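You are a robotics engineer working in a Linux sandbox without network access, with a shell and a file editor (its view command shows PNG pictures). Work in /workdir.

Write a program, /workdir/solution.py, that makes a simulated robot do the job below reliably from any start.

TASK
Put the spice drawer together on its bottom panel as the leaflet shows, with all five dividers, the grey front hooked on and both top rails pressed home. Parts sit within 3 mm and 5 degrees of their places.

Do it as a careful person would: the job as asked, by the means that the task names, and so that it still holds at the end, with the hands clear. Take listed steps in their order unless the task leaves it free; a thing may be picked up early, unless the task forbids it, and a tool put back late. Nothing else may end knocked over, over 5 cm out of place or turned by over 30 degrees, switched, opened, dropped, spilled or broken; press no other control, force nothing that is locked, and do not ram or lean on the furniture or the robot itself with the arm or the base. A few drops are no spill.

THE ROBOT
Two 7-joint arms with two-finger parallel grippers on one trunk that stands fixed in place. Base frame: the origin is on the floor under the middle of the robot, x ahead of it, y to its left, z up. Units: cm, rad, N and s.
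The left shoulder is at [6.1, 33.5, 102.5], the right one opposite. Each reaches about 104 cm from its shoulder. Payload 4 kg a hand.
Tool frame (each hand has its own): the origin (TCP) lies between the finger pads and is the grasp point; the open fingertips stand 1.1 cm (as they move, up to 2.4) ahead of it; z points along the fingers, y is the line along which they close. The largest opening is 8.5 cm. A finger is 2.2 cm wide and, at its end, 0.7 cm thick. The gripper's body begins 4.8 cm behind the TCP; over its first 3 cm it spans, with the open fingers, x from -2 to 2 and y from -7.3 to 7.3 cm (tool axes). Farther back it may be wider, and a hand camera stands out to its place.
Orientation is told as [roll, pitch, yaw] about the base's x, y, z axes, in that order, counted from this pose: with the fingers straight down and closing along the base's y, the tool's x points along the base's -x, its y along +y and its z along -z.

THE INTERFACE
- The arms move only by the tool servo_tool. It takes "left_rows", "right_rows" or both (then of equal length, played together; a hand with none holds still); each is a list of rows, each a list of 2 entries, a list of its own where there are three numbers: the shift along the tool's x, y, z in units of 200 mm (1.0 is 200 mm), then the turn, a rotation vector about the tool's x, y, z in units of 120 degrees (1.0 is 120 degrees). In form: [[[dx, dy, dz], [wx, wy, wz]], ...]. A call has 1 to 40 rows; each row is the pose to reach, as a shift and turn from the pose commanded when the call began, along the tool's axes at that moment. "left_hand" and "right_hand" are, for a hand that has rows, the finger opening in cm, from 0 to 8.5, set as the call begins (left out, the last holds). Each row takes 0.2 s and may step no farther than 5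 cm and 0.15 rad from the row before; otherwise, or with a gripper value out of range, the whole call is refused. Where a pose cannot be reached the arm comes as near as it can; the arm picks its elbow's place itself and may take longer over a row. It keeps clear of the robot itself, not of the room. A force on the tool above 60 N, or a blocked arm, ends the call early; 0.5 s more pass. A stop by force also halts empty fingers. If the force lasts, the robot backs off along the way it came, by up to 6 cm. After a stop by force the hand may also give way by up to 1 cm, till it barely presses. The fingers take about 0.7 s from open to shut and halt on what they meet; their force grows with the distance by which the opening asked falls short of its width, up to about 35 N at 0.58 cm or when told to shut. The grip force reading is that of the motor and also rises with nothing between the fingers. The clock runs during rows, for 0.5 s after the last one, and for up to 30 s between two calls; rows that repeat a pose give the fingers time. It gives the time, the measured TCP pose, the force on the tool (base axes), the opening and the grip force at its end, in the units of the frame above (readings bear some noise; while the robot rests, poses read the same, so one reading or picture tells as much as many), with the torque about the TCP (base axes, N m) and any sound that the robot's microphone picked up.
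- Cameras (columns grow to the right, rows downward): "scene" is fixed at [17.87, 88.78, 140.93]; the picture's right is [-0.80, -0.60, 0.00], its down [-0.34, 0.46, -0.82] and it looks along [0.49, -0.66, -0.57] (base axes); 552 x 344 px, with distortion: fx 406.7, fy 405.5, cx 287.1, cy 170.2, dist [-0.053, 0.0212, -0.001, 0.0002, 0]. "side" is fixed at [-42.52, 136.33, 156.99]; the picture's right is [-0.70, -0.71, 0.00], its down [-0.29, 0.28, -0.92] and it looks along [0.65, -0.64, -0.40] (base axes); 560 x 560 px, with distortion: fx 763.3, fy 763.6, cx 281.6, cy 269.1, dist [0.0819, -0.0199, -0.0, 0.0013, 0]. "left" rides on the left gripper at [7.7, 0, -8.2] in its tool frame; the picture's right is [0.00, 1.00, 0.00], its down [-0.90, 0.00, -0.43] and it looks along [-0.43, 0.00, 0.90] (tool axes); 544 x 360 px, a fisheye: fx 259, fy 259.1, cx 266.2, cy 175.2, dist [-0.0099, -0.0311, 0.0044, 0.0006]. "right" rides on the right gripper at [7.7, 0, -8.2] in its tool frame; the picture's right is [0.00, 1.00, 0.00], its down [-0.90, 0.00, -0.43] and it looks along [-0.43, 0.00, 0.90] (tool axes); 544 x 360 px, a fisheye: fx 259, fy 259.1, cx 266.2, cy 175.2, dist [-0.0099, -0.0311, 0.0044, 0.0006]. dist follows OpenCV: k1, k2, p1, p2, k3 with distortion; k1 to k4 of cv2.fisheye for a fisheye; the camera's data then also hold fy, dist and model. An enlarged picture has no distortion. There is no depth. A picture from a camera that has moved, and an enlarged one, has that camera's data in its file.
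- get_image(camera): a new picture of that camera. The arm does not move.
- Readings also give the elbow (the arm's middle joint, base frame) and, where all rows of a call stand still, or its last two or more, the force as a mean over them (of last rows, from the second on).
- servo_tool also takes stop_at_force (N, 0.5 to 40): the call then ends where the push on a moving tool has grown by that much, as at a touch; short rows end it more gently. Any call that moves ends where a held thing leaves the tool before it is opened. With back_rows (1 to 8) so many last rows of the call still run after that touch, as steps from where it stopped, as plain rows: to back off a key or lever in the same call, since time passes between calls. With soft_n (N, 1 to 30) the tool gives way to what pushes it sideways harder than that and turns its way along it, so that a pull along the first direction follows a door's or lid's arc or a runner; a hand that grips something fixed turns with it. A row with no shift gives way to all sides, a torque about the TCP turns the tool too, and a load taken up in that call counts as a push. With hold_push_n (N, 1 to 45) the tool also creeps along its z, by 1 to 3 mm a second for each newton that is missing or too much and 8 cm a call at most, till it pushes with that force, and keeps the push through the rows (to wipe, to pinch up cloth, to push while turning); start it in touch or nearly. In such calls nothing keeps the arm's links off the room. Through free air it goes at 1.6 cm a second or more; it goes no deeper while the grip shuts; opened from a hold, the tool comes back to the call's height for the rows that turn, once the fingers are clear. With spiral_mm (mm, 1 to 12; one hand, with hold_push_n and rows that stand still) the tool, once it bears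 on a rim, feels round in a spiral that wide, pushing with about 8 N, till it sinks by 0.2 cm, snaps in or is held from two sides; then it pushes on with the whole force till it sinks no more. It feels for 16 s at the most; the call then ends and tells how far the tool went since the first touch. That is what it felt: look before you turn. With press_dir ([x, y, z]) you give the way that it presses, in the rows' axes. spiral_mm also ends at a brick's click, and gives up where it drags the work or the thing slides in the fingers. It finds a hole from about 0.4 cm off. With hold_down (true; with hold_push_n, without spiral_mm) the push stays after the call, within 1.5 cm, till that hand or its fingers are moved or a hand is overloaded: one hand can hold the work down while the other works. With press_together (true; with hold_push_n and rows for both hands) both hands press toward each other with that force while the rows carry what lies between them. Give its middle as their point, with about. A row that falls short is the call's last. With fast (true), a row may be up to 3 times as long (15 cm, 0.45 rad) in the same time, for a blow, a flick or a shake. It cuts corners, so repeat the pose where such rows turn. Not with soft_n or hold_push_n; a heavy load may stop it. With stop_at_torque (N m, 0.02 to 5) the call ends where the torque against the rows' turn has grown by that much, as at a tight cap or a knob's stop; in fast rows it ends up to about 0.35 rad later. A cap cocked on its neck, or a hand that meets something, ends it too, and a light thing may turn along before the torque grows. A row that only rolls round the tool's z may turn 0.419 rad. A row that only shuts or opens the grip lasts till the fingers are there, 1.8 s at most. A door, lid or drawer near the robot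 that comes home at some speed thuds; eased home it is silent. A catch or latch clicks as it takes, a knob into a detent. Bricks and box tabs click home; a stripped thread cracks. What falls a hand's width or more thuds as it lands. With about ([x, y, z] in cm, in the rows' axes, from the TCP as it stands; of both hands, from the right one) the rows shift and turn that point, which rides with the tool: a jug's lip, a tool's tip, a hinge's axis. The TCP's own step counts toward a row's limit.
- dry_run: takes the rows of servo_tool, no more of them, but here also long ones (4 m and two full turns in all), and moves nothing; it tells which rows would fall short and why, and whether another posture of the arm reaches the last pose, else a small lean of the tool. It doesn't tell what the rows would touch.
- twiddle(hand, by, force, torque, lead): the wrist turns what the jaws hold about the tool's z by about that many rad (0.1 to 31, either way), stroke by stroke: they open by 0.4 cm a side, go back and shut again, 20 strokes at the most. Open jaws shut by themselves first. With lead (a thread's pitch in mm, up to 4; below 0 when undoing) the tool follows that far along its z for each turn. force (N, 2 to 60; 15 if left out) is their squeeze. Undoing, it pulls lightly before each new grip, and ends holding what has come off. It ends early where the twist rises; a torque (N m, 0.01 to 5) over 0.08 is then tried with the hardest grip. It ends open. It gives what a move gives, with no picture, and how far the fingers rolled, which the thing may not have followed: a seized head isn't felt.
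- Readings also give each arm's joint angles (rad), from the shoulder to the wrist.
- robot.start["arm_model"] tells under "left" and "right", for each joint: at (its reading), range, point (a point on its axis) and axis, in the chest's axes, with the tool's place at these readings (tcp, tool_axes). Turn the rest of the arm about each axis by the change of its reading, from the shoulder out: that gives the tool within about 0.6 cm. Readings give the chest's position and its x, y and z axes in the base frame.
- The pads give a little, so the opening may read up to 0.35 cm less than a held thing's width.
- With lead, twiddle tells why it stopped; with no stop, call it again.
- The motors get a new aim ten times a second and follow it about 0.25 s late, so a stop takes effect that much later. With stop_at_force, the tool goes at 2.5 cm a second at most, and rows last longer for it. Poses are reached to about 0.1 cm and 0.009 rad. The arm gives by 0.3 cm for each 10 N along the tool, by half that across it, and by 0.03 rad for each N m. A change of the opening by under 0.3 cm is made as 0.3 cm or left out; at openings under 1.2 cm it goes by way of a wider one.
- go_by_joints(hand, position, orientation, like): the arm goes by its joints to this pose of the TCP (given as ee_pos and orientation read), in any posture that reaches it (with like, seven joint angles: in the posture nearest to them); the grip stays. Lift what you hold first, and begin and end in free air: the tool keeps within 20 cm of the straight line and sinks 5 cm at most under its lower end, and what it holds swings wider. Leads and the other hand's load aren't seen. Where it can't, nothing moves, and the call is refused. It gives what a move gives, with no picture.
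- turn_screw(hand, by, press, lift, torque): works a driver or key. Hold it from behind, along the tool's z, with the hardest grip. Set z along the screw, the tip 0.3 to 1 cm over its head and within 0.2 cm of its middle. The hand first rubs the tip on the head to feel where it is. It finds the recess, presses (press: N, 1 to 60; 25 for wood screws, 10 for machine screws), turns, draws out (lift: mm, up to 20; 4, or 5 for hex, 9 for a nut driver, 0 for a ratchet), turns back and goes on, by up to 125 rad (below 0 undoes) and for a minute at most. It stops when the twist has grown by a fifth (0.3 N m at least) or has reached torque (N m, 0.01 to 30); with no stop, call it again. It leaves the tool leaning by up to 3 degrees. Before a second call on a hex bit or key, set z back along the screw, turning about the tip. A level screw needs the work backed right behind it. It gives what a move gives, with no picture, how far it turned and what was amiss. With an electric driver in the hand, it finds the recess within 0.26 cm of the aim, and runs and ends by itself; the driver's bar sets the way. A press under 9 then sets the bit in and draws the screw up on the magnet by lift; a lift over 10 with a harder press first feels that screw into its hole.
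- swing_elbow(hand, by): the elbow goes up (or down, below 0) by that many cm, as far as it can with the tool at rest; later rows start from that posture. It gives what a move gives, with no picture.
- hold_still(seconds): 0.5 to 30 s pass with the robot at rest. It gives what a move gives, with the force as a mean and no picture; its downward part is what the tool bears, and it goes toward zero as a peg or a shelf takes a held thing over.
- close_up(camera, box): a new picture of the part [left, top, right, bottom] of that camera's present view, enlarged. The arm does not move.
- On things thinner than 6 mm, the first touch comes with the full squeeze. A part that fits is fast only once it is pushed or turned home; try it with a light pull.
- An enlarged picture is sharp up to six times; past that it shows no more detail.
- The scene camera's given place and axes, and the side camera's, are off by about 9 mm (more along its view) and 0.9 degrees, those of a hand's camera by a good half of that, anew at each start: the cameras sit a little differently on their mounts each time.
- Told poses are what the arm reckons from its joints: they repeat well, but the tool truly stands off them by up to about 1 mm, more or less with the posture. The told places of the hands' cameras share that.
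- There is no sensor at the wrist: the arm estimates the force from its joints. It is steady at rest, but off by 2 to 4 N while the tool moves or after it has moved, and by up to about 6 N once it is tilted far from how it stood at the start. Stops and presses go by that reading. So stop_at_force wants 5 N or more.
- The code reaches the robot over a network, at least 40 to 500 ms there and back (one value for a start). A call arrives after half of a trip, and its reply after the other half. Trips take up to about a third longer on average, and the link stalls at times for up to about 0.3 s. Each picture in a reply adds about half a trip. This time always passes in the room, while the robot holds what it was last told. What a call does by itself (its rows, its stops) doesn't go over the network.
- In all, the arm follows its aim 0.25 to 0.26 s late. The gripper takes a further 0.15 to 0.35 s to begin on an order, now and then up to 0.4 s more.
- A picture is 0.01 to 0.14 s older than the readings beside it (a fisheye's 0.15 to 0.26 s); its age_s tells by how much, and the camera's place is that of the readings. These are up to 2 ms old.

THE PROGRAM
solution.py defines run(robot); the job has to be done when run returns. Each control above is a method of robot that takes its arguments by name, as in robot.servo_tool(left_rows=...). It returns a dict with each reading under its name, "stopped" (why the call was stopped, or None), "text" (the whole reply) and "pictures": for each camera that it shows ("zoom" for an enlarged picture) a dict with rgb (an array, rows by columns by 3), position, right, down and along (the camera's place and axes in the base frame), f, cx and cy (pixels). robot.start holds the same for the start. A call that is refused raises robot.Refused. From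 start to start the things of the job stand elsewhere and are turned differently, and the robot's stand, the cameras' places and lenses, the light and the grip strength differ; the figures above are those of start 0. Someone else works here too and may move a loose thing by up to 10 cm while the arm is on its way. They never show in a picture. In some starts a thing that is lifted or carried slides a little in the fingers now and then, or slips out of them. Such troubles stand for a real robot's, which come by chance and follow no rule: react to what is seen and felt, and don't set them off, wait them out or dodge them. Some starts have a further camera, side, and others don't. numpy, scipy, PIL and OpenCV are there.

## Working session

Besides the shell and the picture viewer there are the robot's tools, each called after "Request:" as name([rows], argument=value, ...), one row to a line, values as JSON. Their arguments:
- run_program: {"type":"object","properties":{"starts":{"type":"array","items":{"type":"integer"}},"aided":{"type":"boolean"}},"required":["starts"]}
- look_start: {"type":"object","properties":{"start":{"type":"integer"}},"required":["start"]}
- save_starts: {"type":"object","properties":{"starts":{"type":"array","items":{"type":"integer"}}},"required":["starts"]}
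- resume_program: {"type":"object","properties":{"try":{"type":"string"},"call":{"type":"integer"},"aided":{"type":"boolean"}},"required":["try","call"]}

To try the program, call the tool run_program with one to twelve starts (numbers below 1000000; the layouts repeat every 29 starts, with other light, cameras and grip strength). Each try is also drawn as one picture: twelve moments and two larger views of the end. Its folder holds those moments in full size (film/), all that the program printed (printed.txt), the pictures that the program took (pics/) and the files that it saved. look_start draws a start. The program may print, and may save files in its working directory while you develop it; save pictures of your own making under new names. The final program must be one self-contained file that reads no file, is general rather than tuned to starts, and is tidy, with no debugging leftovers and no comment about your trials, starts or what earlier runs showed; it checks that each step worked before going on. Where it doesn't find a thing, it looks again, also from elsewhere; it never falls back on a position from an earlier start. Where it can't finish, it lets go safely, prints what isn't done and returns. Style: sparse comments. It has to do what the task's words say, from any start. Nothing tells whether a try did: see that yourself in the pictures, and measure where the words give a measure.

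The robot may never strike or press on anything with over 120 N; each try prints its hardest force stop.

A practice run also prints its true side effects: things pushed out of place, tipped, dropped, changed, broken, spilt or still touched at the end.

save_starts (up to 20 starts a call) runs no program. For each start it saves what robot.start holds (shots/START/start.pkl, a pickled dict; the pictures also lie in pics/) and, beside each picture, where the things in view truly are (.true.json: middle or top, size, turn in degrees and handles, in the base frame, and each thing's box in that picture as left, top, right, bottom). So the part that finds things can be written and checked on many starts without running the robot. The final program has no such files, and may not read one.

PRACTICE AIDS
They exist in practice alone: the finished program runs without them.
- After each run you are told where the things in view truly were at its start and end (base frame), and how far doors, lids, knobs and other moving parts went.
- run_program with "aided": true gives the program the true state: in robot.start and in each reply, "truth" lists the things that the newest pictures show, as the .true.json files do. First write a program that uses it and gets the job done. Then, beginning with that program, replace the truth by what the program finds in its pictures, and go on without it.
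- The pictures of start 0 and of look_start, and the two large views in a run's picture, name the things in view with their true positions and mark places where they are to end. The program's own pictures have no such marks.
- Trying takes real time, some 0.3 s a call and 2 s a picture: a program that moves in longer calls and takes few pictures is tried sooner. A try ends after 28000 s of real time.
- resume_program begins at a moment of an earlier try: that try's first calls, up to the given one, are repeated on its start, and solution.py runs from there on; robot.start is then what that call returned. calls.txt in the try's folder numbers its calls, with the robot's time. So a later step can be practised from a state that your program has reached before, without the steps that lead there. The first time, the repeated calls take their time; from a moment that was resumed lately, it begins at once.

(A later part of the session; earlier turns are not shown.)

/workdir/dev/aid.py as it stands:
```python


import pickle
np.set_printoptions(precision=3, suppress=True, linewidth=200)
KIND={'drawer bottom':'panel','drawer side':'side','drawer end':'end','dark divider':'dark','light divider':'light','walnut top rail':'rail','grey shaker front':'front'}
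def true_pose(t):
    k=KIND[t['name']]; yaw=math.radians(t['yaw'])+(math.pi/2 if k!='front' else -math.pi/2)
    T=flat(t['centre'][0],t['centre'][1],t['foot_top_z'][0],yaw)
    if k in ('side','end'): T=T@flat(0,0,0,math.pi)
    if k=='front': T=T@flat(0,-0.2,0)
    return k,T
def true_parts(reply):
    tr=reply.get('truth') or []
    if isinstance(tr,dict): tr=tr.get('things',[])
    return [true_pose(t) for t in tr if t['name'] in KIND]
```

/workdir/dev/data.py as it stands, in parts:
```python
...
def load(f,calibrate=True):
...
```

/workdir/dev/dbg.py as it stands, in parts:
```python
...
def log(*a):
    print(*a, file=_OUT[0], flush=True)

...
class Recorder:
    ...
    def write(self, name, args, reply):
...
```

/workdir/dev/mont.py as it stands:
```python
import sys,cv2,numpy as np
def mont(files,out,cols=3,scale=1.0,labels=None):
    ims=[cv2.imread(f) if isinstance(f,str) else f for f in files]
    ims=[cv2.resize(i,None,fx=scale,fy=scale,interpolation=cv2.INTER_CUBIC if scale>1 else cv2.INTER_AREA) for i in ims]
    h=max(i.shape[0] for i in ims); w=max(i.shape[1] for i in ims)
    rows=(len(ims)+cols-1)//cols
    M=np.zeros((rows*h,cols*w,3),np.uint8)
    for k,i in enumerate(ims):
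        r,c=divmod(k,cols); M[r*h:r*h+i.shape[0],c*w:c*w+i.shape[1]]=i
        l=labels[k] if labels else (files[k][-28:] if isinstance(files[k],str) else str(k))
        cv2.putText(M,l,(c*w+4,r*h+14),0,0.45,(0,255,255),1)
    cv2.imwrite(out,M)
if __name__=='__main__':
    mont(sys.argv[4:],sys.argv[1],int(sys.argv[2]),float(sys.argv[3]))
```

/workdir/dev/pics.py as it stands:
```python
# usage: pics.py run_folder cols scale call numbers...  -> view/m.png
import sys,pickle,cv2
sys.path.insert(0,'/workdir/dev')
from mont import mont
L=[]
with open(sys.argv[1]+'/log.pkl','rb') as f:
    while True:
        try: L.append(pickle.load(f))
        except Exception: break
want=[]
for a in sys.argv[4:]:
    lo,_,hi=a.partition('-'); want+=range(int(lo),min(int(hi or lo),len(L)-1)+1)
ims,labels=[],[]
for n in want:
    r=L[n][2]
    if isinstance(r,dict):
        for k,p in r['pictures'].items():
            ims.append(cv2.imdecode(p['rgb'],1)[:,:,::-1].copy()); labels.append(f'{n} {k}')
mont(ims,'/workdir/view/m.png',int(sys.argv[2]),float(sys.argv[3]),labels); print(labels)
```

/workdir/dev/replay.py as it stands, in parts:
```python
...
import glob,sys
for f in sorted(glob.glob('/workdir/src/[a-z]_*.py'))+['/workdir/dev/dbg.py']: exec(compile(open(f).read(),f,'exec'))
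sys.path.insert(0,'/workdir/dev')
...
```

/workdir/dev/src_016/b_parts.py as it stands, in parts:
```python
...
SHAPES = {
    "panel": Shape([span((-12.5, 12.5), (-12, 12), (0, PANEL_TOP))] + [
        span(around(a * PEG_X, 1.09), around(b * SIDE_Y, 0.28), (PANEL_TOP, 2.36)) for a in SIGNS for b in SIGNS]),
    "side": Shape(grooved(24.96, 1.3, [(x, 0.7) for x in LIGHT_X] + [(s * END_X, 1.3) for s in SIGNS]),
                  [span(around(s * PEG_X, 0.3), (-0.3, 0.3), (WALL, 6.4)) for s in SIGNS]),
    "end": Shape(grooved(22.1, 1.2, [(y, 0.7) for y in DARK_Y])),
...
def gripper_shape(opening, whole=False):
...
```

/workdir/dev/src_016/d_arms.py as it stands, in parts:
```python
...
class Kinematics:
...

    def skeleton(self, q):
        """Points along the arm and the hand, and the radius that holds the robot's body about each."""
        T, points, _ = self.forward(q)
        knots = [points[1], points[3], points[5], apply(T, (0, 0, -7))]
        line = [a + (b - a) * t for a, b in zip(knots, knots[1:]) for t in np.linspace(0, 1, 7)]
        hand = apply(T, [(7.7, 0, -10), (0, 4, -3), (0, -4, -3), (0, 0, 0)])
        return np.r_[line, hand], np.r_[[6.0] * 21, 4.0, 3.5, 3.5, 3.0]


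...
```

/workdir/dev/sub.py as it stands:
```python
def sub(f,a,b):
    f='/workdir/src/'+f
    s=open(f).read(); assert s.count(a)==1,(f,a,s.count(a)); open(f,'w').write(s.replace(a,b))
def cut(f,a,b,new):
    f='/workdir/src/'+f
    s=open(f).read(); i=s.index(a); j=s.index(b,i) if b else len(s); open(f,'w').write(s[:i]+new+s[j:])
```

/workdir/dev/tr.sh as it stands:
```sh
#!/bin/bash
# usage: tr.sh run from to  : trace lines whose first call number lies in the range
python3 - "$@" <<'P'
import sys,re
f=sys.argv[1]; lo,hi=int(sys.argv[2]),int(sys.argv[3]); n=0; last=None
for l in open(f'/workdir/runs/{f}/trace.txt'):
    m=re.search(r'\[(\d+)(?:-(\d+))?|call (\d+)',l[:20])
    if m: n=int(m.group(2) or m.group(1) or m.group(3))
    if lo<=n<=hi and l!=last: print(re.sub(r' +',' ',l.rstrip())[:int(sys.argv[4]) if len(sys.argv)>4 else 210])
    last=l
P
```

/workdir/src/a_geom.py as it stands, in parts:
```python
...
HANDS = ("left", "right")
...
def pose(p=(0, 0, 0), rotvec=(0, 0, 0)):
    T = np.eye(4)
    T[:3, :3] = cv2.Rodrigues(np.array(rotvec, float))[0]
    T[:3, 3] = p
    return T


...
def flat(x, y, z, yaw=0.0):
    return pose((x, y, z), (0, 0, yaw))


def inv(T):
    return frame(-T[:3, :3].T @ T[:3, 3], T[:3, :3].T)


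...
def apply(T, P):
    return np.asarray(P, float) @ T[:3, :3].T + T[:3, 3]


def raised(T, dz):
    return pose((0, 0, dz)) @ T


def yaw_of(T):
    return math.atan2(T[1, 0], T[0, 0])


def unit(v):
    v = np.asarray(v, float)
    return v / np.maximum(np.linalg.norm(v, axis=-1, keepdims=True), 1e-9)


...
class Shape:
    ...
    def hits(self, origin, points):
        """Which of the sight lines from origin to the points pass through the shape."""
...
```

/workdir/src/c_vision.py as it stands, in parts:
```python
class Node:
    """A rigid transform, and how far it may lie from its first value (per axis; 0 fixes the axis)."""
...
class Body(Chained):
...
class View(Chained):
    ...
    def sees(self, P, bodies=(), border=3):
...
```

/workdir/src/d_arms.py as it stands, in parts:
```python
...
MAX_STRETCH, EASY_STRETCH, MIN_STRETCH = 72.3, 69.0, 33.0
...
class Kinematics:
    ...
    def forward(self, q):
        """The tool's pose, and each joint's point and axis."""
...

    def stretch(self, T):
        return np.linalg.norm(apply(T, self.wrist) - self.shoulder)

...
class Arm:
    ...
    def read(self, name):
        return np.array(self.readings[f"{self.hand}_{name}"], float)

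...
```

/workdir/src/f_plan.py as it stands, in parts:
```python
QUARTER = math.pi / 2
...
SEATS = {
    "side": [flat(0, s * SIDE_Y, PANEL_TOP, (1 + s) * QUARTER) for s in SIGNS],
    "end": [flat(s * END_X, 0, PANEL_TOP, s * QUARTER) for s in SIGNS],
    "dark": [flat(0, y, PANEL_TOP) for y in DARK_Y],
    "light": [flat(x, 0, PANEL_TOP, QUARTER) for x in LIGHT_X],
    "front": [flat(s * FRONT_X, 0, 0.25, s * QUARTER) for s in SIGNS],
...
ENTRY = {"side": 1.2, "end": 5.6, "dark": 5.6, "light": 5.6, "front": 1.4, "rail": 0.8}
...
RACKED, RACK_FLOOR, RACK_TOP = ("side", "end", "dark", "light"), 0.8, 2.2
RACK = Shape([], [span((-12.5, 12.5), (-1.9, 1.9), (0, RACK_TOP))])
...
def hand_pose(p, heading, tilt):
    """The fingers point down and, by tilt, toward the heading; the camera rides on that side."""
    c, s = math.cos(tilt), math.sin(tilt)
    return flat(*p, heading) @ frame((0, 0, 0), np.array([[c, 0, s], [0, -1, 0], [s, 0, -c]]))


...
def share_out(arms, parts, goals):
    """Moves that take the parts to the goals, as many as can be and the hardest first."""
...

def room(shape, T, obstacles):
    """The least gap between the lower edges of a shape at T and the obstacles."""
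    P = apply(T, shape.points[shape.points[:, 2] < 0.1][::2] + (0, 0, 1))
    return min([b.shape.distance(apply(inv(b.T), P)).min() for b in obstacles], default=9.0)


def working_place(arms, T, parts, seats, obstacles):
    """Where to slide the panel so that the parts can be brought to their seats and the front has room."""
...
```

```bash
cd /workdir; dev/tr.sh 017_start106 150 184 190 | grep -v "locate\|view_of"; echo ....; dev/tr.sh 017_start106 276 300 190 | grep -v "locate" | head -30; for s in 101 111; do echo == $s; grep -n "left the tool\|slipped out" runs/017_start$s/trace.txt | sed 's/  */ /g' | cut -c1-190; done
```

```text
 [150-150] slide(left, (view)) -> 0 0.97 [52.53 24.35 80.57] true end[52.6, 24.3, 83.2]/-1/t0/z[80.4, 86.1]
 [149-150] sight(left) -> None hold [-0. -0.1 0. 0. -0.3 1.2] base [-0.1 -0.2 -0.1 0. 0. 0.5]
 [140-150] enter(left, [-10.9 0. 1.2]/-90.0) -> None miss [ 0.1 0.2 52.8 -0.6 -3.1 2.1] F [ 0.6 1.2 -1.3] M [-0.5 0.09 0.06] w 1.21
 [150-151] sink(left, [52.51 24.36 75.33]/-91.3) -> True miss [ 0.1 -0.3 0.4 -0.6 -3.1 3.5] F [2.6 1.2 1.4] M [-0.13 0.26 0.01] w 1.21
 [151-152] push(left, 8) -> None F [1.3 1.2 5.6] M [-0.02 0.32 0.12] w 1.21
 [155-157] check(left, end@[52.54 24.34 80.58]/-91.1, [-10.9 0. 1.2]/-90.0, False) -> True [ 0. -0.1 0. 0. 0. 0.5] true end[52.5, 24.3, 78.0]/-1/t0/z[75.2, 80.8] panel[63.4, 24.1, 75.2]/-91/
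[157 t=246] fit_next(dark) ...
 [157-157] plan(dark) -> left dark@[72.33 -5.15 74.94]/2.9 -> [63.36 20.45 75.31]/-1.3 cost 0.0 G [-0.7 0. 5. ] tilt 0.55
 [160-160] confirm(dark@[72.33 -5.15 74.94]/2.9, view) -> None dark@[72.34 -5.11 74.94]/2.9 1.00 true dark[72.3, -5.2, 77.3]/-87/t0/z[74.8, 79.8]
 [166-166] slide(left, (view)) -> 0 0.95 [72.31 -5.11 77.47] true dark[72.3, -5.1, 79.8]/-87/t0/z[77.3, 82.3]
 [157-166] take(left, dark@[72.33 -5.15 74.94]/2.9, [-0.68 0. 5. ]/0.0) -> None F [1.6 1.1 0.7] M [-0.29 0.29 -0.06] w 0.59
 !! call 167 servo_tool: stopped in row 10 (left hand): the held thing left the tool; the commanded pose is now the measured one []
 [167-170] recover(left, dark@[72.31 -5.11 77.47]/2.8, [ 0. -3.6 1.2]/0.0) -> True
 [170-174] check(left, dark@[72.31 -5.11 77.47]/2.8, [ 0. -3.6 1.2]/0.0, False) -> False [ 94.8 -253.7 -4.1 0.6 -0.3 70.8] true panel[63.4, 24.1, 75.2]/-91/t0/z[74.0, 76.4]
[174 t=268] fit_next(dark) ...
 [174-174] plan(dark) -> left dark@[71.97 2.24 74.92]/2.9 -> [63.38 20.48 75.36]/-1.3 cost 0.0 G [-0.7 0. 5. ] tilt 0.55
 [176-176] confirm(dark@[71.97 2.24 74.92]/2.9, view) -> None dark@[71.97 2.23 74.92]/2.9 1.00 true dark[71.9, 2.2, 77.3]/-87/t0/z[74.8, 79.8]
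 [182-182] slide(left, (view)) -> 0 0.97 [71.85 2.18 77.43] true dark[71.9, 2.2, 79.8]/-87/t0/z[77.3, 82.3]
 [174-182] take(left, dark@[71.97 2.24 74.92]/2.9, [-0.68 0. 5. ]/0.0) -> None F [ 1.2 1.7 -0.5] M [-0.34 0.15 -0.07] w 0.59
 [184-184] slide(left, (view)) -> 0 0.99 [63.4 20.57 83. ] true dark[63.4, 20.6, 85.4]/-91/t0/z[82.8, 87.9]
 [183-184] sight(left) -> None hold [-0. -0.1 0.2 0. -0.4 -0. ] base [-0.5 0.6 0.3 0. 0. 0.5]
....
 [278-278] confirm(dark@[72.3 -5.1 74.95]/2.8, view) RAISED Missing: the dark is not where it was
 [275-278] take(left, dark@[72.3 -5.1 74.95]/2.8, [-0.68 0. 5. ]/0.0) RAISED Missing: the dark is not where it was
 [278-281] recover(left, dark@[72.01 -5.12 74.95]/2.6, [ 0. -3.6 1.2]/-0.0) -> False
 [281-284] view_of((72.296,-5.099)) -> view
 cand dark 0.95@64,28/-1 0.47@73,-16/177 0.45@72,-21/14 0.43@69,-22/14 0.43@70,-22/14
 cand light 1.00@72,-1/3 1.00@72,6/3 1.00@73,-9/3 0.79@68,6/3 0.77@75,-1/3 0.65@60,22/178
 [284-286] view_of((74.819,1.303)) -> view
 cand dark 0.90@64,28/179 0.51@74,-14/172 0.50@73,-20/14 0.44@74,-15/177 0.37@70,-21/14
 [286-288] view_of((74.819,-13.697)) -> view
 cand dark 0.93@95,-50/0 0.88@54,-41/-0 0.49@73,-22/14 0.48@73,-17/177 0.40@77,-21/14
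[288 t=413] fit_next(dark) ...
 [288-288] plan(dark) -> right dark@[ 94.72 -50.25 74.92]/0.3 -> [63.3 20.63 75.3 ]/-1.4 cost 1.7 G [-1. 0. 5.] tilt 0.85
 [289-298] calibrate(right) -> None [-0.309 -0.306 0.784 0. -0.003 -0.011] panel@[63.35 24.21 74.08]/-1.3
 !! call 299 servo_tool: stopped in row 22 (right hand): the force on the tool passed its limit at 78 N (the readings are from after the stop); the commanded pose is now the measured one []
 [298-299] take(right, dark@[ 94.72 -50.25 74.92]/0.3, [-0.98 0. 5. ]/0.0) RAISED Trouble: the right arm did not arrive (stopped in row 22 (right hand): the force on the tool passed its limi
== 101
21: !! call 26 servo_tool: stopped in row 1 (left hand): the held thing left the tool; the commanded pose is now the measured one []
132: !! call 195 servo_tool: stopped in row 5 (left hand): the held thing left the tool; the commanded pose is now the measured one []
== 111
198: !! call 268 servo_tool: stopped in row 5 (left hand): the held thing left the tool; the commanded pose is now the measured one []
```

```bash
cd /workdir; cat > dev/slips.py <<'E'
import pickle,glob,sys,numpy as np
for f in sorted(sum((glob.glob(f'/workdir/runs/{a}_start*/log.pkl') for a in sys.argv[1:]),[])):
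    L=[]
    with open(f,'rb') as h:
        while True:
            try: n,a,r=pickle.load(h)
            except Exception: break
            if isinstance(r,dict): r.pop('pictures',None)
            L.append((n,a,r))
    for i,(n,a,r) in enumerate(L):
        if isinstance(r,dict) and r['stopped'] and 'left the tool' in r['stopped']:
            h='right' if 'right_rows' in a or a.get('hand')=='right' else 'left'
            if r[h+'_grip_width']>0.3: continue
            j=max(k for k in range(i) if L[k][1].get(h+'_hand')==0)
            g=L[j][2]
            print(f.split('/')[-2],i,'held',g[h+'_grip_width'],'moved',np.round(np.array(r[h+'_ee_pos'])-g[h+'_ee_pos'],1),r['stopped'][:18],[l for l in r['text'].splitlines() if l.startswith('heard')])
E
ls runs | cut -c1-3 | uniq -c | tr '\n' ' '; echo; python3 dev/slips.py '01[0-7]'; grep -n "rail" runs/017_start112/trace.txt | sed 's/  */ /g' | cut -c1-200 | head -16
```

```text
      1 003       1 004       1 005       1 006       1 007       1 008       1 009       1 010       1 011       1 012       4 013      12 014       4 015      12 016      12 017       1 018       1 019       1 020 
016_start102 99 held 1.2 moved [ 0.  -0.   2.5] stopped in row 4 ( []
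017_start101 195 held 0.61 moved [-1.2  6.7  9.8] stopped in row 5 ( []
017_start106 167 held 0.59 moved [-8.8 25.   9.7] stopped in row 10  []
017_start111 268 held 0.6 moved [-1.4  3.6  9.7] stopped in row 5 ( []
227:[354 t=512] fit_next(rail) ...
229: cand rail 1.00@70,-31/174 0.99@73,-39/168 0.73@71,-39/168 0.59@74,-31/174 0.40@36,-32/0
230: found (rail@[ 69.72 -30.82 74.09]/173.6,rail@[ 72.7 -39.42 74.07]/168.3)
231: [357-357] plan(rail) -> right rail@[ 69.72 -30.82 74.09]/173.6 -> [64.98 20.61 80.88]/-176.7 cost 0.1 G [0.8 0. 2.7] tilt 0.70 
232: [361-361] confirm(rail@[ 69.72 -30.82 74.09]/173.6, view) -> None rail@[ 69.61 -30.73 74.09]/173.6 1.00 true rail[69.8, -30.7, 74.6]/84/t0/z[74.0, 75.3]
233: [357-365] take(right, rail@[ 69.72 -30.82 74.09]/173.6, [0.84 0. 2.71]/180.0) RAISED Missing: the fingers did not close on the rail
234: [365-368] recover(right, rail@[ 69.61 -30.73 74.09]/173.6, [ 0. -11.35 6.8 ]/0.0) -> False 
236: cand rail 0.99@64,-35/175 0.92@73,-39/168 0.76@61,-35/175 0.61@64,-37/168 0.60@53,-34/176
237: found (rail@[ 63.97 -34.98 74.09]/174.7,rail@[ 72.7 -39.39 74.07]/168.4)
238:[371 t=540] fit_next(rail) ...
239: [371-371] plan(rail) -> right rail@[ 63.97 -34.98 74.09]/174.7 -> [64.98 20.61 80.88]/-176.7 cost 0.1 G [0.8 0. 2.7] tilt 0.70 
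240: [373-373] confirm(rail@[ 63.97 -34.98 74.09]/174.7, view) -> None rail@[ 64.07 -34.94 74.09]/174.8 1.00 true rail[64.0, -34.9, 74.6]/85/t0/z[74.0, 75.3]
241: [371-375] take(right, rail@[ 63.97 -34.98 74.09]/174.7, [0.84 0. 2.71]/180.0) RAISED Missing: the fingers met something on their way to the rail
242: [375-378] recover(right, rail@[ 64.07 -34.94 74.09]/174.8, [ 0. -11.35 6.8 ]/0.0) -> False 
244: cand rail 1.00@64,-35/175 1.00@73,-39/168 0.80@61,-35/175 0.66@66,-3/4 0.36@60,-57/86
245: found (rail@[ 63.92 -34.99 74.08]/174.7,rail@[ 72.69 -39.37 74.09]/168.3)
```

```bash
cd /workdir; dev/tr.sh 017_start101 186 262 170 | grep -v "locate\|view_of\|settle\|sight" | head -40; echo =====; dev/tr.sh 017_start111 268 290 170 | grep -v "locate\|view_of\|settle\|sight" | head -12
```

```text
 [187-187] confirm(dark@[68.29 -7.25 74.81]/9.1, view) -> None dark@[68.34 -7.27 74.81]/9.3 0.94 true dark[68.3, -7.2, 77.3]/-81/t0/z[74.8, 79.8]
 [194-194] slide(left, (view)) -> 0.000 0.85 [68.32 -7.32 77.34] true dark[68.3, -7.2, 79.8]/-81/t0/z[77.3, 82.3]
 [183-194] take(left, dark@[68.29 -7.25 74.81]/9.1, [-0.68 0. 5. ]/0.0) -> None F [ 1. 0.3 -1.6] M [ 0.02 0.09 -0.1 ] w 0.61
 !! call 195 servo_tool: stopped in row 5 (left hand): the held thing left the tool; the commanded pose is now the measured one []
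 [195-198] recover(left, dark@[68.32 -7.32 77.34]/9.5, [ 0. -3.6 1.2]/180.0) -> False
[198 t=329] fit_next(dark) ...
 [198-198] plan(dark) -> left dark@[68.31 -7.41 74.81]/9.5 -> [63.72 18.17 75.22]/1.4 cost 0.0 G [-0.7 0. 5. ] tilt 0.55
 [200-200] confirm(dark@[68.31 -7.41 74.81]/9.5, view) RAISED Missing: the dark is not where it was
 [198-200] take(left, dark@[68.31 -7.41 74.81]/9.5, [-0.68 0. 5. ]/0.0) RAISED Missing: the dark is not where it was
 [200-203] recover(left, dark@[68.34 -7.64 74.8 ]/9.3, [ 0. -3.6 1.2]/180.0) -> False
 cand dark 0.74@69,-7/9 0.67@60,-46/85 0.51@61,-29/177 0.45@63,-22/-1 0.42@57,-29/179
 cand light 1.00@68,-4/9 1.00@69,-11/9 1.00@70,-18/9 0.77@70,-3/9 0.55@65,16/176 0.00@63,26/0
 [206-215] calibrate(right) -> None [ 0.481 0.469 1.584 0.002 0.005 -0.001] panel@[63.79 14.59 74.05]/-179.1
 cand dark 0.76@45,-68/-0 0.61@48,-68/-0 0.59@55,-50/90 0.53@59,-33/177 0.50@61,-26/-2
 cand dark 0.85@79,-4/12 0.61@34,-40/20 0.61@35,-42/-0 0.58@58,-33/177 0.44@59,-27/178
 cand dark 0.90@68,-7/9 0.70@76,15/91 0.64@73,-7/9 0.48@63,-29/177 0.48@64,-22/-1
[225 t=387] fit_next(dark) ...
 [225-225] plan(dark) -> left dark@[67.9 -7.29 74.86]/8.6 -> [63.74 18.19 75.25]/0.9 cost 0.0 G [-0.7 0. 5. ] tilt 0.55
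 [227-227] confirm(dark@[67.9 -7.29 74.86]/8.6, view) RAISED Missing: the dark is not where it was
 [225-227] take(left, dark@[67.9 -7.29 74.86]/8.6, [-0.68 0. 5. ]/0.0) RAISED Missing: the dark is not where it was
 [227-230] recover(left, dark@[67.85 -7.17 74.86]/9.1, [-0. -3.6 1.2]/180.0) -> False
 cand dark 0.74@69,-7/9 0.67@50,-40/0 0.66@60,-46/86 0.45@61,-29/177 0.42@63,-23/179
 cand light 1.00@68,-4/9 1.00@69,-11/9 1.00@70,-18/9 0.81@70,-3/9 0.51@64,16/175 0.00@63,26/0
 cand dark 0.89@79,-4/14 0.63@58,-33/177 0.57@35,-41/1 0.50@59,-26/178 0.45@34,-39/20
 cand dark 0.89@68,-7/9 0.71@75,16/91 0.62@76,10/91 0.48@64,-22/179 0.43@63,-28/177
[240 t=418] fit_next(dark) ...
 [240-240] plan(dark) -> left dark@[67.89 -7.25 74.86]/8.5 -> [63.74 18.19 75.25]/0.9 cost 0.0 G [-0.7 0. 5. ] tilt 0.55
 [242-242] confirm(dark@[67.89 -7.25 74.86]/8.5, view) RAISED Missing: the dark is not where it was
 [240-242] take(left, dark@[67.89 -7.25 74.86]/8.5, [-0.68 0. 5. ]/0.0) RAISED Missing: the dark is not where it was
 [242-245] recover(left, dark@[67.85 -7.18 74.86]/9.1, [-0. -3.6 1.2]/180.0) -> False
 cand dark 0.72@69,-7/9 0.47@63,-22/-1 0.45@61,-29/177 0.44@56,-29/179 0.42@57,-29/179
 cand light 1.00@68,-4/9 1.00@69,-11/9 1.00@70,-18/9 0.75@71,-3/9 0.73@69,-3/9 0.48@64,16/175
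 cand dark 0.91@68,-7/9 0.59@57,-46/89 0.43@62,-29/177 0.39@63,-22/179 0.36@63,-22/174
[249 t=434] fit_next(dark) ...
 [249-249] plan(dark) -> left dark@[67.96 -7.16 74.86]/9.0 -> [63.74 18.19 75.25]/0.9 cost 0.0 G [-0.7 0. 5. ] tilt 0.55
 [251-251] confirm(dark@[67.96 -7.16 74.86]/9.0, view) -> None dark@[67.84 -7.2 74.86]/9.1 0.81 true dark[68.2, -7.2, 78.1]/-82/t7/z[74.7, 81.5]
 [249-255] take(left, dark@[67.96 -7.16 74.86]/9.0, [-0.68 0. 5. ]/0.0) RAISED Missing: the fingers did not close on the dark
 [255-258] recover(left, dark@[67.85 -7.28 74.86]/9.8, [-0. -3.6 1.2]/180.0) -> False
 cand dark 1.00@68,-7/9 0.70@50,-40/-0 0.58@71,-7/9 0.47@63,-22/179 0.43@61,-29/177
 cand light 1.00@70,-18/9 1.00@68,-4/9 1.00@69,-11/9 0.81@71,-3/9 0.54@65,16/176 0.00@63,26/2
=====
 !! call 268 servo_tool: stopped in row 5 (left hand): the held thing left the tool; the commanded pose is now the measured one []
 [268-271] recover(left, light@[71.23 -3.45 77.24]/179.1, [5.4 0. 1.2]/-90.0) -> False
[271 t=424] fit_next(light) ...
 [271-271] plan(light) -> left light@[71.25 -3.49 74.74]/179.1 -> [63.43 13.93 75.13]/106.1 cost 0.0 G [0.7 0. 5. ] tilt 0.55
 [273-273] confirm(light@[71.25 -3.49 74.74]/179.1, view) -> None light@[71.73 -3.4 74.74]/178.9 1.00 true light[71.7, -3.4, 77.3]/-91/t0/z[74.8, 79.8]
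 [280-280] slide(left, (view)) -> 0 0.99 [71.69 -3.46 77.1 ] true light[71.7, -3.4, 79.6]/-91/t0/z[77.1, 82.2]
 [271-280] take(left, light@[71.25 -3.49 74.74]/179.1, [0.68 0. 5. ]/180.0) -> None F [ 0.2 0.5 -1.4] M [-0.06 -0.06 -0.07] w 0.6
 [283-283] slide(left, (view)) -> 0 1.00 [63.43 13.87 82.67] true light[63.5, 13.9, 85.2]/-164/t0/z[82.7, 87.7]
 [285-285] slide(left, (view)) -> 0 1.00 [63.46 13.94 81.01] true light[63.5, 14.0, 83.6]/-164/t0/z[81.1, 86.1]
```

```bash
cd /workdir; for s in 100 113 114; do echo == $s; grep -A7 "take(.*RAISED Missing" runs/017_start$s/trace.txt | grep "take(\|found" | sed 's/  */ /g' | cut -c1-200; done; python3 dev/pics.py runs/017_start106 2 1.3 281-288
```

```text
== 100
 [286-289] take(left, light@[72.56 1.21 74.87]/0.7, [-0.68 0. 5. ]/0.0) RAISED Missing: the light is not where it was
 found (light@[72.47 0.88 74.84]/1.6)
== 113
 [411-418] take(left, rail@[ 59.13 -16.31 73.96]/166.1, [0.68 0. 2.79]/180.0) RAISED Missing: the fingers did not close on the rail
 found (rail@[ 51.26 -11.24 74.07]/167.4)
== 114
 [532-535] take(left, light@[69.1 3.73 74.75]/3.8, [-0.68 0. 5. ]/0.0) RAISED Missing: the light is not where it was
 found (light@[68.99 4.02 74.58]/3.1)
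 [796-802] take(left, rail@[ 72.47 -19.05 74.07]/4.1, [-0.84 0. 2.71]/0.0) RAISED Missing: the fingers met something on their way to the rail
 found (rail@[ 77. -16.04 74.08]/4.9)
['284 left', '286 left', '288 left']
```

View /workdir/view/m.png

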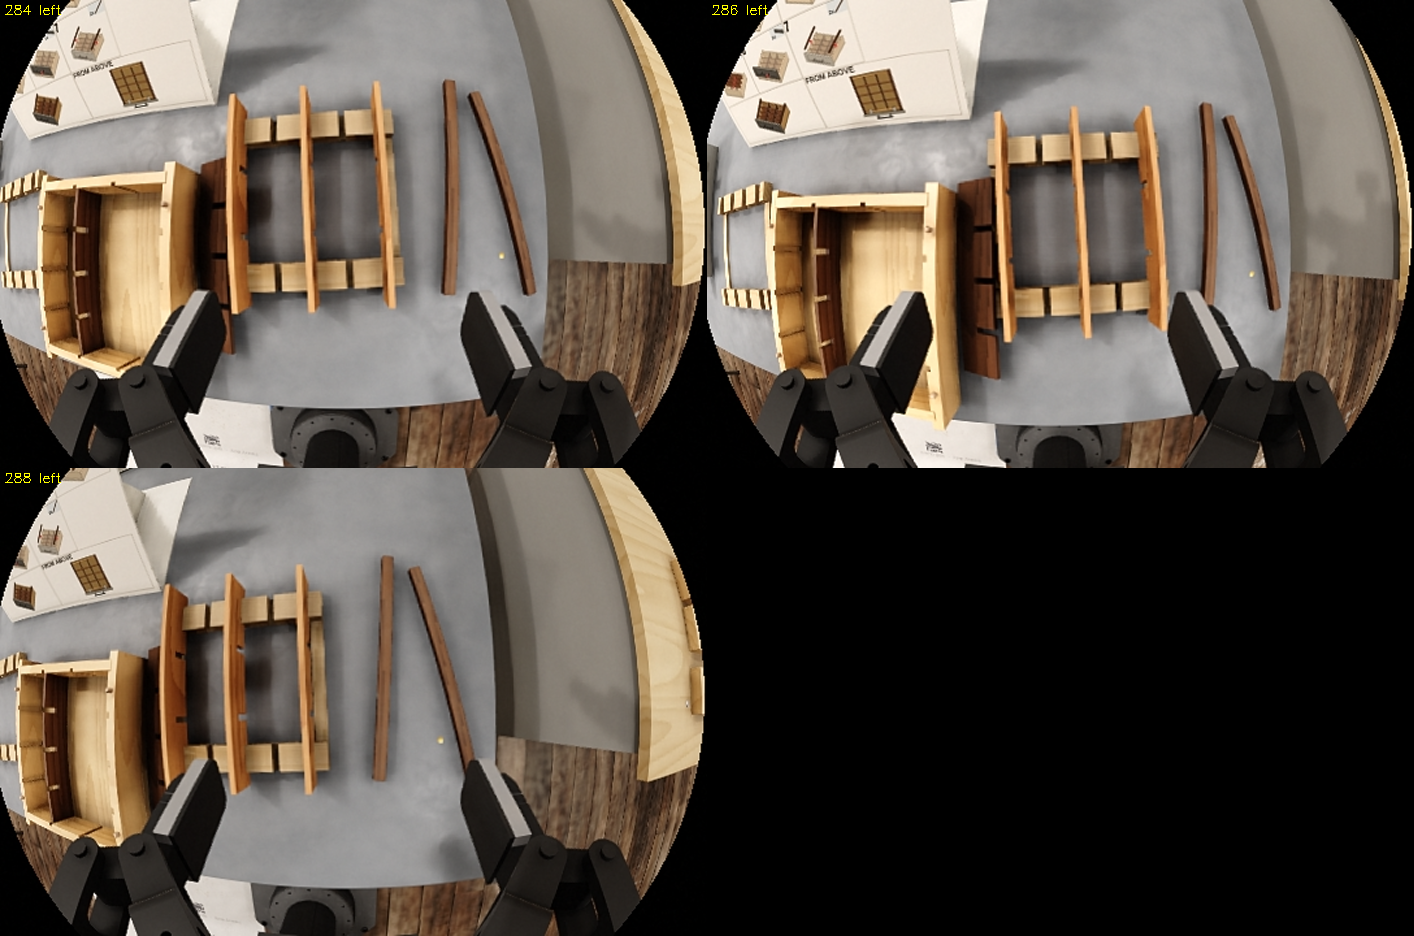

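```bash
cd /workdir; cp -r src dev/src_017; sed -i "s#glob.glob('/workdir/src/\[a-z\]_\*.py')#glob.glob(__import__('os').environ.get('SRC','/workdir/src')+'/[a-z]_*.py')#" dev/replay.py; head -4 dev/replay.py; cat dev/t9.py; cat dev/data.py | head -40
```

```text
# usage: replay.py run_folder [upto] ; replays the log offline with the present sources
import glob,sys
for f in sorted(glob.glob(__import__('os').environ.get('SRC','/workdir/src')+'/[a-z]_*.py'))+['/workdir/dev/dbg.py']: exec(compile(open(f).read(),f,'exec'))
sys.path.insert(0,'/workdir/dev')
import pickle,glob,json,sys,os,time
for f in sorted(glob.glob('/workdir/src/[a-f]_*.py')): exec(open(f).read())
exec(open('/workdir/dev/aid.py').read())
class R: pass
for s in ([int(a) for a in sys.argv[1:]] or range(29)):
    things={}
    for f in sorted(glob.glob(f'/workdir/shots/{s}/pics/*.true.json')):
        for t in json.load(open(f))['things']: things[(t['name'],tuple(t['centre']))]=t
    r=R(); r.start=pickle.load(open(f'/workdir/shots/{s}/start.pkl','rb'))
    arms=[Arm(r,h,dict(r.start)) for h in HANDS]; arms[0].calibrated=True
    bodies=[Body(SHAPES[k],[Node(T)],k) for k,T in true_parts({'truth':list(things.values())})]
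    P=[b for b in bodies if b.kind=='panel'][0].T
    racks=[Body(RACK,[Node(raised(b.T,-0.8))]) for b in bodies if b.kind in RACKED]
    t=time.time()
    W=working_place(arms,P,[b for b in bodies if b.kind!='rail'],SEATS,racks)
    line=f"{s:2d} {P[0,3]:.0f},{P[1,3]:.0f} y{math.degrees(yaw_of(P)):.0f} d{(W-P)[:2,3]} room {room(SHAPES['panel'],P,racks):.1f}>{room(SHAPES['panel'],W,racks):.1f} ({time.time()-t:.1f}s)"
    for kind in SEATS:
        parts=[b for b in bodies if b.kind==kind]
        goals=[W@x for x in SEATS[kind]]
        if kind=='front': goals=[g for g in goals if room(SHAPES['front'],g,racks)>0.5]
        plan=share_out(arms,parts,goals)
        line+=f" |{kind[:2]}"
        for m in plan:
            G=m.grasp; tilt=math.acos(-G[2,2])
            line+=f" {m.arm.hand[0].upper()}{m.cost:.1f}/{max(m.arm.kin.stretch(raised(m.goal@G,ENTRY[kind]+.6)),0):.0f}"
            m.arm.calibrated=True
        if len(plan)<COUNT[kind]: line+=' MISSING'
    print(line,f'{time.time()-t:.1f}s',flush=True)
    if len(sys.argv)>1:
        fr=[b for b in bodies if b.kind=='front'][0]
        for x in SEATS['front']:
            m=best_move(arms,fr,W@x); print((W@x)[:2,3],room(SHAPES['front'],W@x,racks),m and m.cost)
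import pickle,glob,json,sys,os,time
for f in sorted(glob.glob('/workdir/src/[a-e]_*.py')): exec(open(f).read())
exec(open('/workdir/dev/aid.py').read())
sys.path.insert(0,'/workdir/dev')
from mont import mont
def load(f,calibrate=True):
    d=pickle.load(open(f,'rb'))
    seen=[];bodies=[]
    for t in d['truth']:
        if t['name'] in KIND:
            k,T=true_pose(t)
            if any(k==b.kind and np.linalg.norm(T[:3,3]-b.T[:3,3])<0.5 for b in bodies): continue
            bodies.append(Body(SHAPES[k],[Node(T,(0.05,0.05,0,0,0,0.01))],k))
    mounts={};views={}
    for e in d['log']:
        m=mounts.setdefault(e['hand'],Node(e['told'],(0.5,0.5,0.5,0.01,0.01,0.01)))
        tool=Node(camera_pose(e['picture'])@inv(e['told']))
        views[e['name']]=View(e['picture'],[tool,m],[Body(gripper_shape(8.5),[tool])])
    if calibrate:
        c=f.replace('log.pkl','cal.pkl')
        if os.path.exists(c):
            ms,Ts=pickle.load(open(c,'rb'))
            for h in ms: mounts[h].T=ms[h]
            for b,T in zip(bodies,Ts): b.chain[0].T=T
        else:
            big=[b for b in bodies if b.kind in('panel',)]
            fit(list(views.values()),big,bodies,widths=(0.8,0.4,0.2))
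            fit(list(views.values()),bodies,widths=(0.2,0.1,0.05))
            pickle.dump(({h:m.T for h,m in mounts.items()},[b.T for b in bodies]),open(c,'wb'))
        for m in mounts.values(): m.loosen((0,)*6)
    return d,bodies,views
FILES=sorted(glob.glob('/workdir/runs/01[34]_*/log.pkl'))
def overlay(view,bodies,scene=(),up=1,width=0.05):
    im=cv2.resize(view.rgb[:,:,::-1].astype(np.uint8),None,fx=up,fy=up,interpolation=cv2.INTER_CUBIC)
    for e in read_edges([view],bodies,scene,0.25):
        m,w=e.match(width)
        for uv,n,ww in zip(e.uv,e.normal,w):
            t=np.array([n[1],-n[0]])*2.0/up
            a=((uv-t+0.5)*up-0.5)*16; b=((uv+t+0.5)*up-0.5)*16
            cv2.line(im,tuple(map(int,a)),tuple(map(int,b)),(0,255,0) if ww>0.2 else (0,0,255),1,cv2.LINE_AA,4)
```

```bash
cd /workdir; python3 - <<'P'
exec(open('dev/sub.py').read())
sub('d_arms.py','''    def stretch(self, T):
''','''    def skeleton(self, q):
        """Points along the arm, from the shoulder to the hand's camera."""
        tool, points, _ = self.forward(q)
        joints = [self.shoulder, points[3], points[5], tool[:3, 3], apply(tool, (8, 0, -9))]
        return np.concatenate([np.linspace(a, b, 6) for a, b in zip(joints, joints[1:])])

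    def stretch(self, T):
''')
sub('f_plan.py','''def room(shape''','''def watch_pose(arm, q, shape, T):
    """Where the other hand's camera sees a part at T from the side, clear of this arm in posture q; or None."""
    free, busy, back = arm.other, arm.kin.skeleton(q), inv(arm.kin.forward(q)[0])
    hand, points = gripper_shape(1, whole=True), apply(back @ T, shape.points)
    options = [(-math.inf, None)]
    for angle, distance in itertools.product((-0.3, 0, 0.3, 0.6, 0.8, 1), (28, 36, 44)):
        heading = (angle - QUARTER) * np.sign(free.kin.shoulder[1])
        W = flat(*T[:3, 3], heading) @ hand_pose((-distance, 0, 24), 0, math.atan((distance + 10) / 30) - 0.16)
        posture = free.kin.posture(W) if MIN_STRETCH + 1 < free.kin.stretch(W) < EASY_STRETCH else None
        if posture is not None and np.linalg.norm(free.kin.skeleton(posture)[:, None] - busy, axis=-1).min() > 19:
            hidden = hand.hits(apply(back @ W, free.told_mount[:3, 3]), points).mean()
            options.append((min(abs(math.sin(heading - yaw_of(T))), 0.8) - hidden - distance / 150, W))
    return max(options, key=lambda o: o[0])[1]


def room(shape''')
P
cat > dev/t17.py <<'E'
import pickle,glob,json,sys,os,time
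for f in sorted(glob.glob('/workdir/src/[a-f]_*.py')): exec(open(f).read())
exec(open('/workdir/dev/aid.py').read())
class R: pass
for s in ([int(a) for a in sys.argv[1:]] or range(29)):
    things={}
    for f in sorted(glob.glob(f'/workdir/shots/{s}/pics/*.true.json')):
        for t in json.load(open(f))['things']: things[(t['name'],tuple(t['centre']))]=t
    r=R(); r.start=pickle.load(open(f'/workdir/shots/{s}/start.pkl','rb'))
    arms=[Arm(r,h,dict(r.start)) for h in HANDS]; arms[0].calibrated=arms[1].calibrated=True; arms[0].other,arms[1].other=arms[::-1]
    bodies=[Body(SHAPES[k],[Node(T)],k) for k,T in true_parts({'truth':list(things.values())})]
    P=[b for b in bodies if b.kind=='panel'][0].T
    racks=[Body(RACK,[Node(raised(b.T,-0.8))]) for b in bodies if b.kind in RACKED]
    W=working_place(arms,P,[b for b in bodies if b.kind!='rail'],SEATS,racks)
    line=f"{s:2d} {W[0,3]:.0f},{W[1,3]:.0f}"
    for kind in SEATS:
        parts=[b for b in bodies if b.kind==kind]
        goals=[W@x for x in SEATS[kind]]
        if kind=='front': goals=[g for g in goals if room(SHAPES['front'],g,racks)>0.5]
        line+=f" |{kind[:2]}"
        for m in share_out(arms,parts,goals):
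            T=raised(m.goal,ENTRY[kind]+0.3); q=m.arm.kin.posture(T@m.grasp)
            V=watch_pose(m.arm,q,SHAPES[kind],T)
            if V is None: line+=' NONE'; continue
            d=T[:2,3]-V[:2,3]; back=inv(T@m.grasp)
            hid=gripper_shape(1,whole=True).hits(apply(back@V,m.arm.other.told_mount[:3,3]),apply(back@T,SHAPES[kind].points)).mean()
            line+=f" {m.arm.hand[0].upper()}{math.degrees(math.asin(abs(math.sin(math.atan2(d[1],d[0])-yaw_of(T))))):.0f}/{np.linalg.norm(d):.0f}"+('*' if hid>0.3 else '')
    print(line,flush=True)
E
OMP_NUM_THREADS=1 timeout 560 python3 dev/t17.py
```

```text
 0 64,13 |si L74/36 L74/36 |en L56/28* L16/28* |da L74/36 R72/36 |li R47/44 L56/28* R47/44 |fr L16/44* |ra R55/44 R72/36
 1 61,20 |si L66/36 L83/36 |en L47/36 L47/28* |da L83/36 L83/36 |li L47/28* R56/36 R56/36 |fr L47/28* |ra L66/36 R63/36
 2 65,9 |si L67/36 L67/36 |en L63/28* L23/44* |da L67/36 L67/36 |li L63/28* L63/28* R28/44* |fr L23/44* |ra R62/44 R62/36
 3 63,28 |si L53/36 L53/36 |en L77/36 L60/36 |da L53/36* L53/36* |li L77/36 L77/36 L77/36 |fr L77/28 |ra L53/44* R61/44
 4 65,13 |si L72/36 L72/36 |en L58/36 L18/28* |da L72/36 R74/36 |li L58/28* L58/28* R45/44 |fr L18/44* |ra L72/44 R74/36
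 5 58,15 |si L52/28* L22/36* |en L78/36 L61/28 |da R51/44* R51/44* |li L78/36 L78/36 R68/36 |fr L78/28 |ra R51/44* R62/44
 6 60,14 |si L66/28 L83/36 |en L47/28* L47/28* |da L83/36 R63/36 |li L47/28* R56/44 R56/36 |fr L27/36 |ra R63/28* R63/44
 7 62,24 |si L74/36 L74/36 |en L56/36 L56/36 |da L74/36 L74/36 |li R58/44 L56/36 L56/36 |fr L18/44* |ra L74/44 R72/36
 8 59,17 |si L48/28* L26/36* |en L65/28 L65/28 |da R55/36* R55/36* |li L82/36 L82/36 L82/36 |fr L65/28 |ra R55/44* R66/44
 9 60,27 |si L67/28* L67/36 |en L63/36 L63/36 |da L67/36* L67/36* |li L63/36 L63/36 L63/36 |fr L80/28 |ra L67/44 R47/44*
10 61,14 |si L49/28* L25/36* |en L64/28 L64/36 |da R54/36* R54/44 |li L81/36 L81/36 R65/36 |fr L64/28 |ra R54/44* R54/44
11 68,15 |si L68/36 L28/28* |en L62/36 L62/36 |da L68/28* L68/28* |li R67/36 L62/36 R67/36 |fr L62/28 |ra L57/28* R35/44*
12 65,17 |si L70/36 L70/36 |en L60/36 L60/28* |da L70/36 R76/36 |li R43/44 L60/28* L60/28* |fr L20/44* |ra L70/36 R76/36
13 64,19 |si L57/36 L17/28* |en L73/36 L56/36 |da L57/28* L57/28* |li L73/36 L73/36 R73/36 |fr L73/36 |ra L57/36* R57/44
14 64,15 |si L72/36 L72/36 |en L58/36 L18/28* |da L72/36 R74/36 |li L58/28* L58/28* R45/44 |fr L18/44* |ra L72/44 R74/36
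15 65,13 |si L70/36 L70/36 |en L60/36 L20/28* |da L70/36 R76/36 |li L60/28* L60/28* R43/44 |fr L20/44* |ra R59/44 R76/36
16 64,22 |si L73/36 L73/36 |en L57/36 L57/28* |da L73/36 L73/36 |li L57/28* L57/36 L57/36 |fr L57/28 |ra L73/44 R73/36
17 66,15 |si L71/36 L71/36 |en L59/36 L19/28* |da L71/36 L71/36 |li L59/28* L59/28* R44/44 |fr L15/36 |ra L71/44 R75/36
18 65,25 |si L68/36 L68/36 |en L62/36 L62/36 |da L68/36 L68/36 |li L62/36 L62/36 L62/36 |fr L12/44* |ra L68/44 R61/36
19 64,23 |si L71/36 L71/36 |en L59/36 L59/28* |da L71/36 L71/36 |li L59/36 L59/28* L59/36 |fr L15/44* |ra L71/44 R75/36
20 59,8 |si L73/28 L73/36 |en L57/28* L17/28* |da L73/36 L73/36 |li L0/28 L34/28* R46/28* |fr L57/28 |ra L73/44 R73/36
21 55,14 |si L68/36 L68/36 |en L22/28* L62/28 |da L68/36 L68/36 |li L62/28* L22/44* L22/44* |fr L62/28 |ra R61/36 R61/36
22 61,18 |si L74/36 L74/36 |en L56/36 L56/28* |da L74/36 L74/36 |li L56/28* L56/28* R47/44 |fr L18/36 |ra L74/36 R72/36
23 64,33 |si L65/36 L65/36 |en L65/36 L65/36 |da L82/36 L82/36 |li L65/36 L65/36 L65/36 |fr L65/28 |ra R64/44 L65/36
24 68,16 |si L61/36 L61/36 |en L69/36 L46/28* |da L78/36 R68/36 |li L69/36 L69/28* L69/28* |fr L29/36 |ra R56/44 R68/36
25 66,10 |si L69/36 L69/36 |en L61/28* L21/44* |da R77/36 R77/36 |li L61/28* L61/28* R30/44 |fr L21/28* |ra R60/44 R60/36
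26 58,30 |si L82/36 L64/36 |en L49/44 L26/36* |da L81/36 L81/36 |li L49/44 L26/36* R65/36 |fr L49/28* |ra L81/36 L64/36
27 64,21 |si L72/36 L72/36 |en L58/36 L58/28* |da L72/36 L72/36 |li L58/28* L58/36 L58/28* |fr L16/44* |ra L72/44 R74/36
28 65,32 |si L70/36 L87/36 |en L43/44 L43/44 |da L70/36 L70/36 |li L43/44 L43/44 L43/44 |fr L43/28* |ra L70/28 L70/44
```

```bash
cd /workdir; python3 - <<'P'
exec(open('dev/sub.py').read())
cut('f_plan.py','def watch_pose','def room(shape','''def watch_pose(arm, q, shape, T, bench):
    """Where the other hand's camera sees a part at T from the side, clear of this arm in posture q; or None."""
    free, busy, back = arm.other, arm.kin.skeleton(q), inv(arm.kin.forward(q)[0])
    hand, points, options = gripper_shape(1, whole=True), apply(back @ T, shape.points[::2]), []
    for angle, distance, height, turn in itertools.product(
            np.arange(-0.25, 1.3, 0.25), (27, 34, 42), (17, 26), (0, QUARTER, -QUARTER)):
        heading = (angle - QUARTER) * np.sign(free.kin.shoulder[1])
        lean = math.atan(distance / (height + 3)) - (0.65 if turn else 0.1)
        W = flat(*T[:2, 3], bench + height, heading) @ pose((-distance, 0, 0), (0, -lean, 0))
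        W = W @ hand_pose((0, 0, 0), turn, 0.25)
        if MIN_STRETCH + 2 < free.kin.stretch(W) < EASY_STRETCH:
            camera = apply(W, free.told_mount[:3, 3])
            broadside = abs(unit(camera - T[:3, 3]) @ T[:3, 1])
            hidden = hand.hits(apply(back, camera), points).mean()
            options.append((hidden - min(broadside, 0.6) + distance / 200 + abs(yaw_of(W)) / 12, W))
    for _, W in sorted(options, key=lambda o: o[0]):
        posture = free.kin.posture(W)
        if posture is not None and np.linalg.norm(free.kin.skeleton(posture)[:, None] - busy, axis=-1).min() > 19:
            return W
    return None


''')
P
sed -i 's/V=watch_pose(m.arm,q,SHAPES\[kind\],T)/V=watch_pose(m.arm,q,SHAPES[kind],T,74)/; s#d=T\[:2,3\]-V\[:2,3\]#d=T[:2,3]-(V@m.arm.other.told_mount)[:2,3]#' dev/t17.py
python3 - <<'P'
s=open('/workdir/dev/t17.py').read()
s=s.replace("+('*' if hid>0.3 else '')","+('*' if hid>0.3 else '')+('' if View(m.arm.other.lens.picture,[Node(V@m.arm.other.told_mount)],[Body(gripper_shape(8.5),[Node(V)])]).sees(apply(T,SHAPES[kind].points),border=12).mean()>0.97 else '!')")
open('/workdir/dev/t17.py','w').write(s)
P
OMP_NUM_THREADS=1 timeout 560 python3 dev/t17.py 0 1 2 3 4 5 8 9 11 13 20 21 25 26 28
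```

```text
 0 64,13 |si L87/30! L73/30! |en L71/29 L60/30 |da L87/30! R85/30! |li R64/36 L71/29 R62/28 |fr L81/30! |ra R83/38 R85/30!
 1 61,20 |si L82/30! L82/30! |en L62/31 L62/39 |da L82/30! L82/30! |li L62/31 R71/28 R53/48 |fr L62/48 |ra L72/38 R88/38
 2 65,9 |si L80/30! L66/30! |en L67/30! L67/30! |da L86/30! L86/30! |li L67/30! L78/29 R57/36 |fr L53/30 |ra R76/38 R90/38
 3 63,28 |si L68/31 L68/48 |en L76/30! L76/30! |da L68/31 L68/31 |li L76/30! L76/30! L76/30! |fr L76/30! |ra L68/39 R61/48
 4 65,13 |si L85/30! L85/30! |en L73/29 L62/30 |da L85/30! R87/30! |li L73/29 L73/29 R60/29 |fr L66/47 |ra L69/38 R81/38
 5 58,15 |si L56/30 L67/46 |en L75/30! L75/30! |da R88/29 R88/29 |li L75/30! L75/30! R85/30! |fr L75/30! |ra R87/30! R48/48
 8 59,17 |si L54/38 L63/31 |en L71/30! L71/30! |da R88/29 R88/29 |li L71/30! L71/30! L71/30! |fr L71/30! |ra R70/30! R52/48
 9 60,27 |si L82/31 L82/31 |en L76/30! L76/30! |da L82/39 L82/39 |li L90/30! L90/30! L90/30! |fr L76/30! |ra L82/39 R47/48
11 68,15 |si L83/31 L58/30 |en L75/30! L73/38 |da L60/38 L46/38 |li R69/30! L89/30! R69/30! |fr L75/30! |ra L83/31 R32/47
13 64,19 |si L72/31 L72/31 |en L72/30! L72/30! |da L72/31 L72/31 |li L86/30! L86/30! R80/30! |fr L86/30! |ra L72/31 R43/48
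20 59,8 |si L80/30! L80/30! |en L61/30 L65/47 |da L86/30! L86/30! |li L61/30 L61/30 R61/30 |fr L61/30! |ra L82/38 R80/30!
21 55,14 |si L85/30! L79/38 |en L77/37 L77/29 |da L85/30! L85/30! |li L77/29 L77/29 L52/30 |fr L77/29 |ra R89/38 R89/38
25 66,10 |si L82/30! L80/38 |en L76/29 L65/30 |da R90/30! R90/30! |li L65/30! L65/30! R59/37 |fr L69/47 |ra R78/38 R78/38
26 58,30 |si L72/30 L72/30 |en L49/31 L49/31 |da L86/30! L86/30! |li L57/38 L64/48 R65/48 |fr L49/31 |ra L72/30! L74/38
28 65,32 |si L86/30! L71/30! |en L51/38 L43/31 |da L86/30! L86/30! |li L43/31 L43/31 L43/31 |fr L39/30! |ra L68/38 L68/38
```

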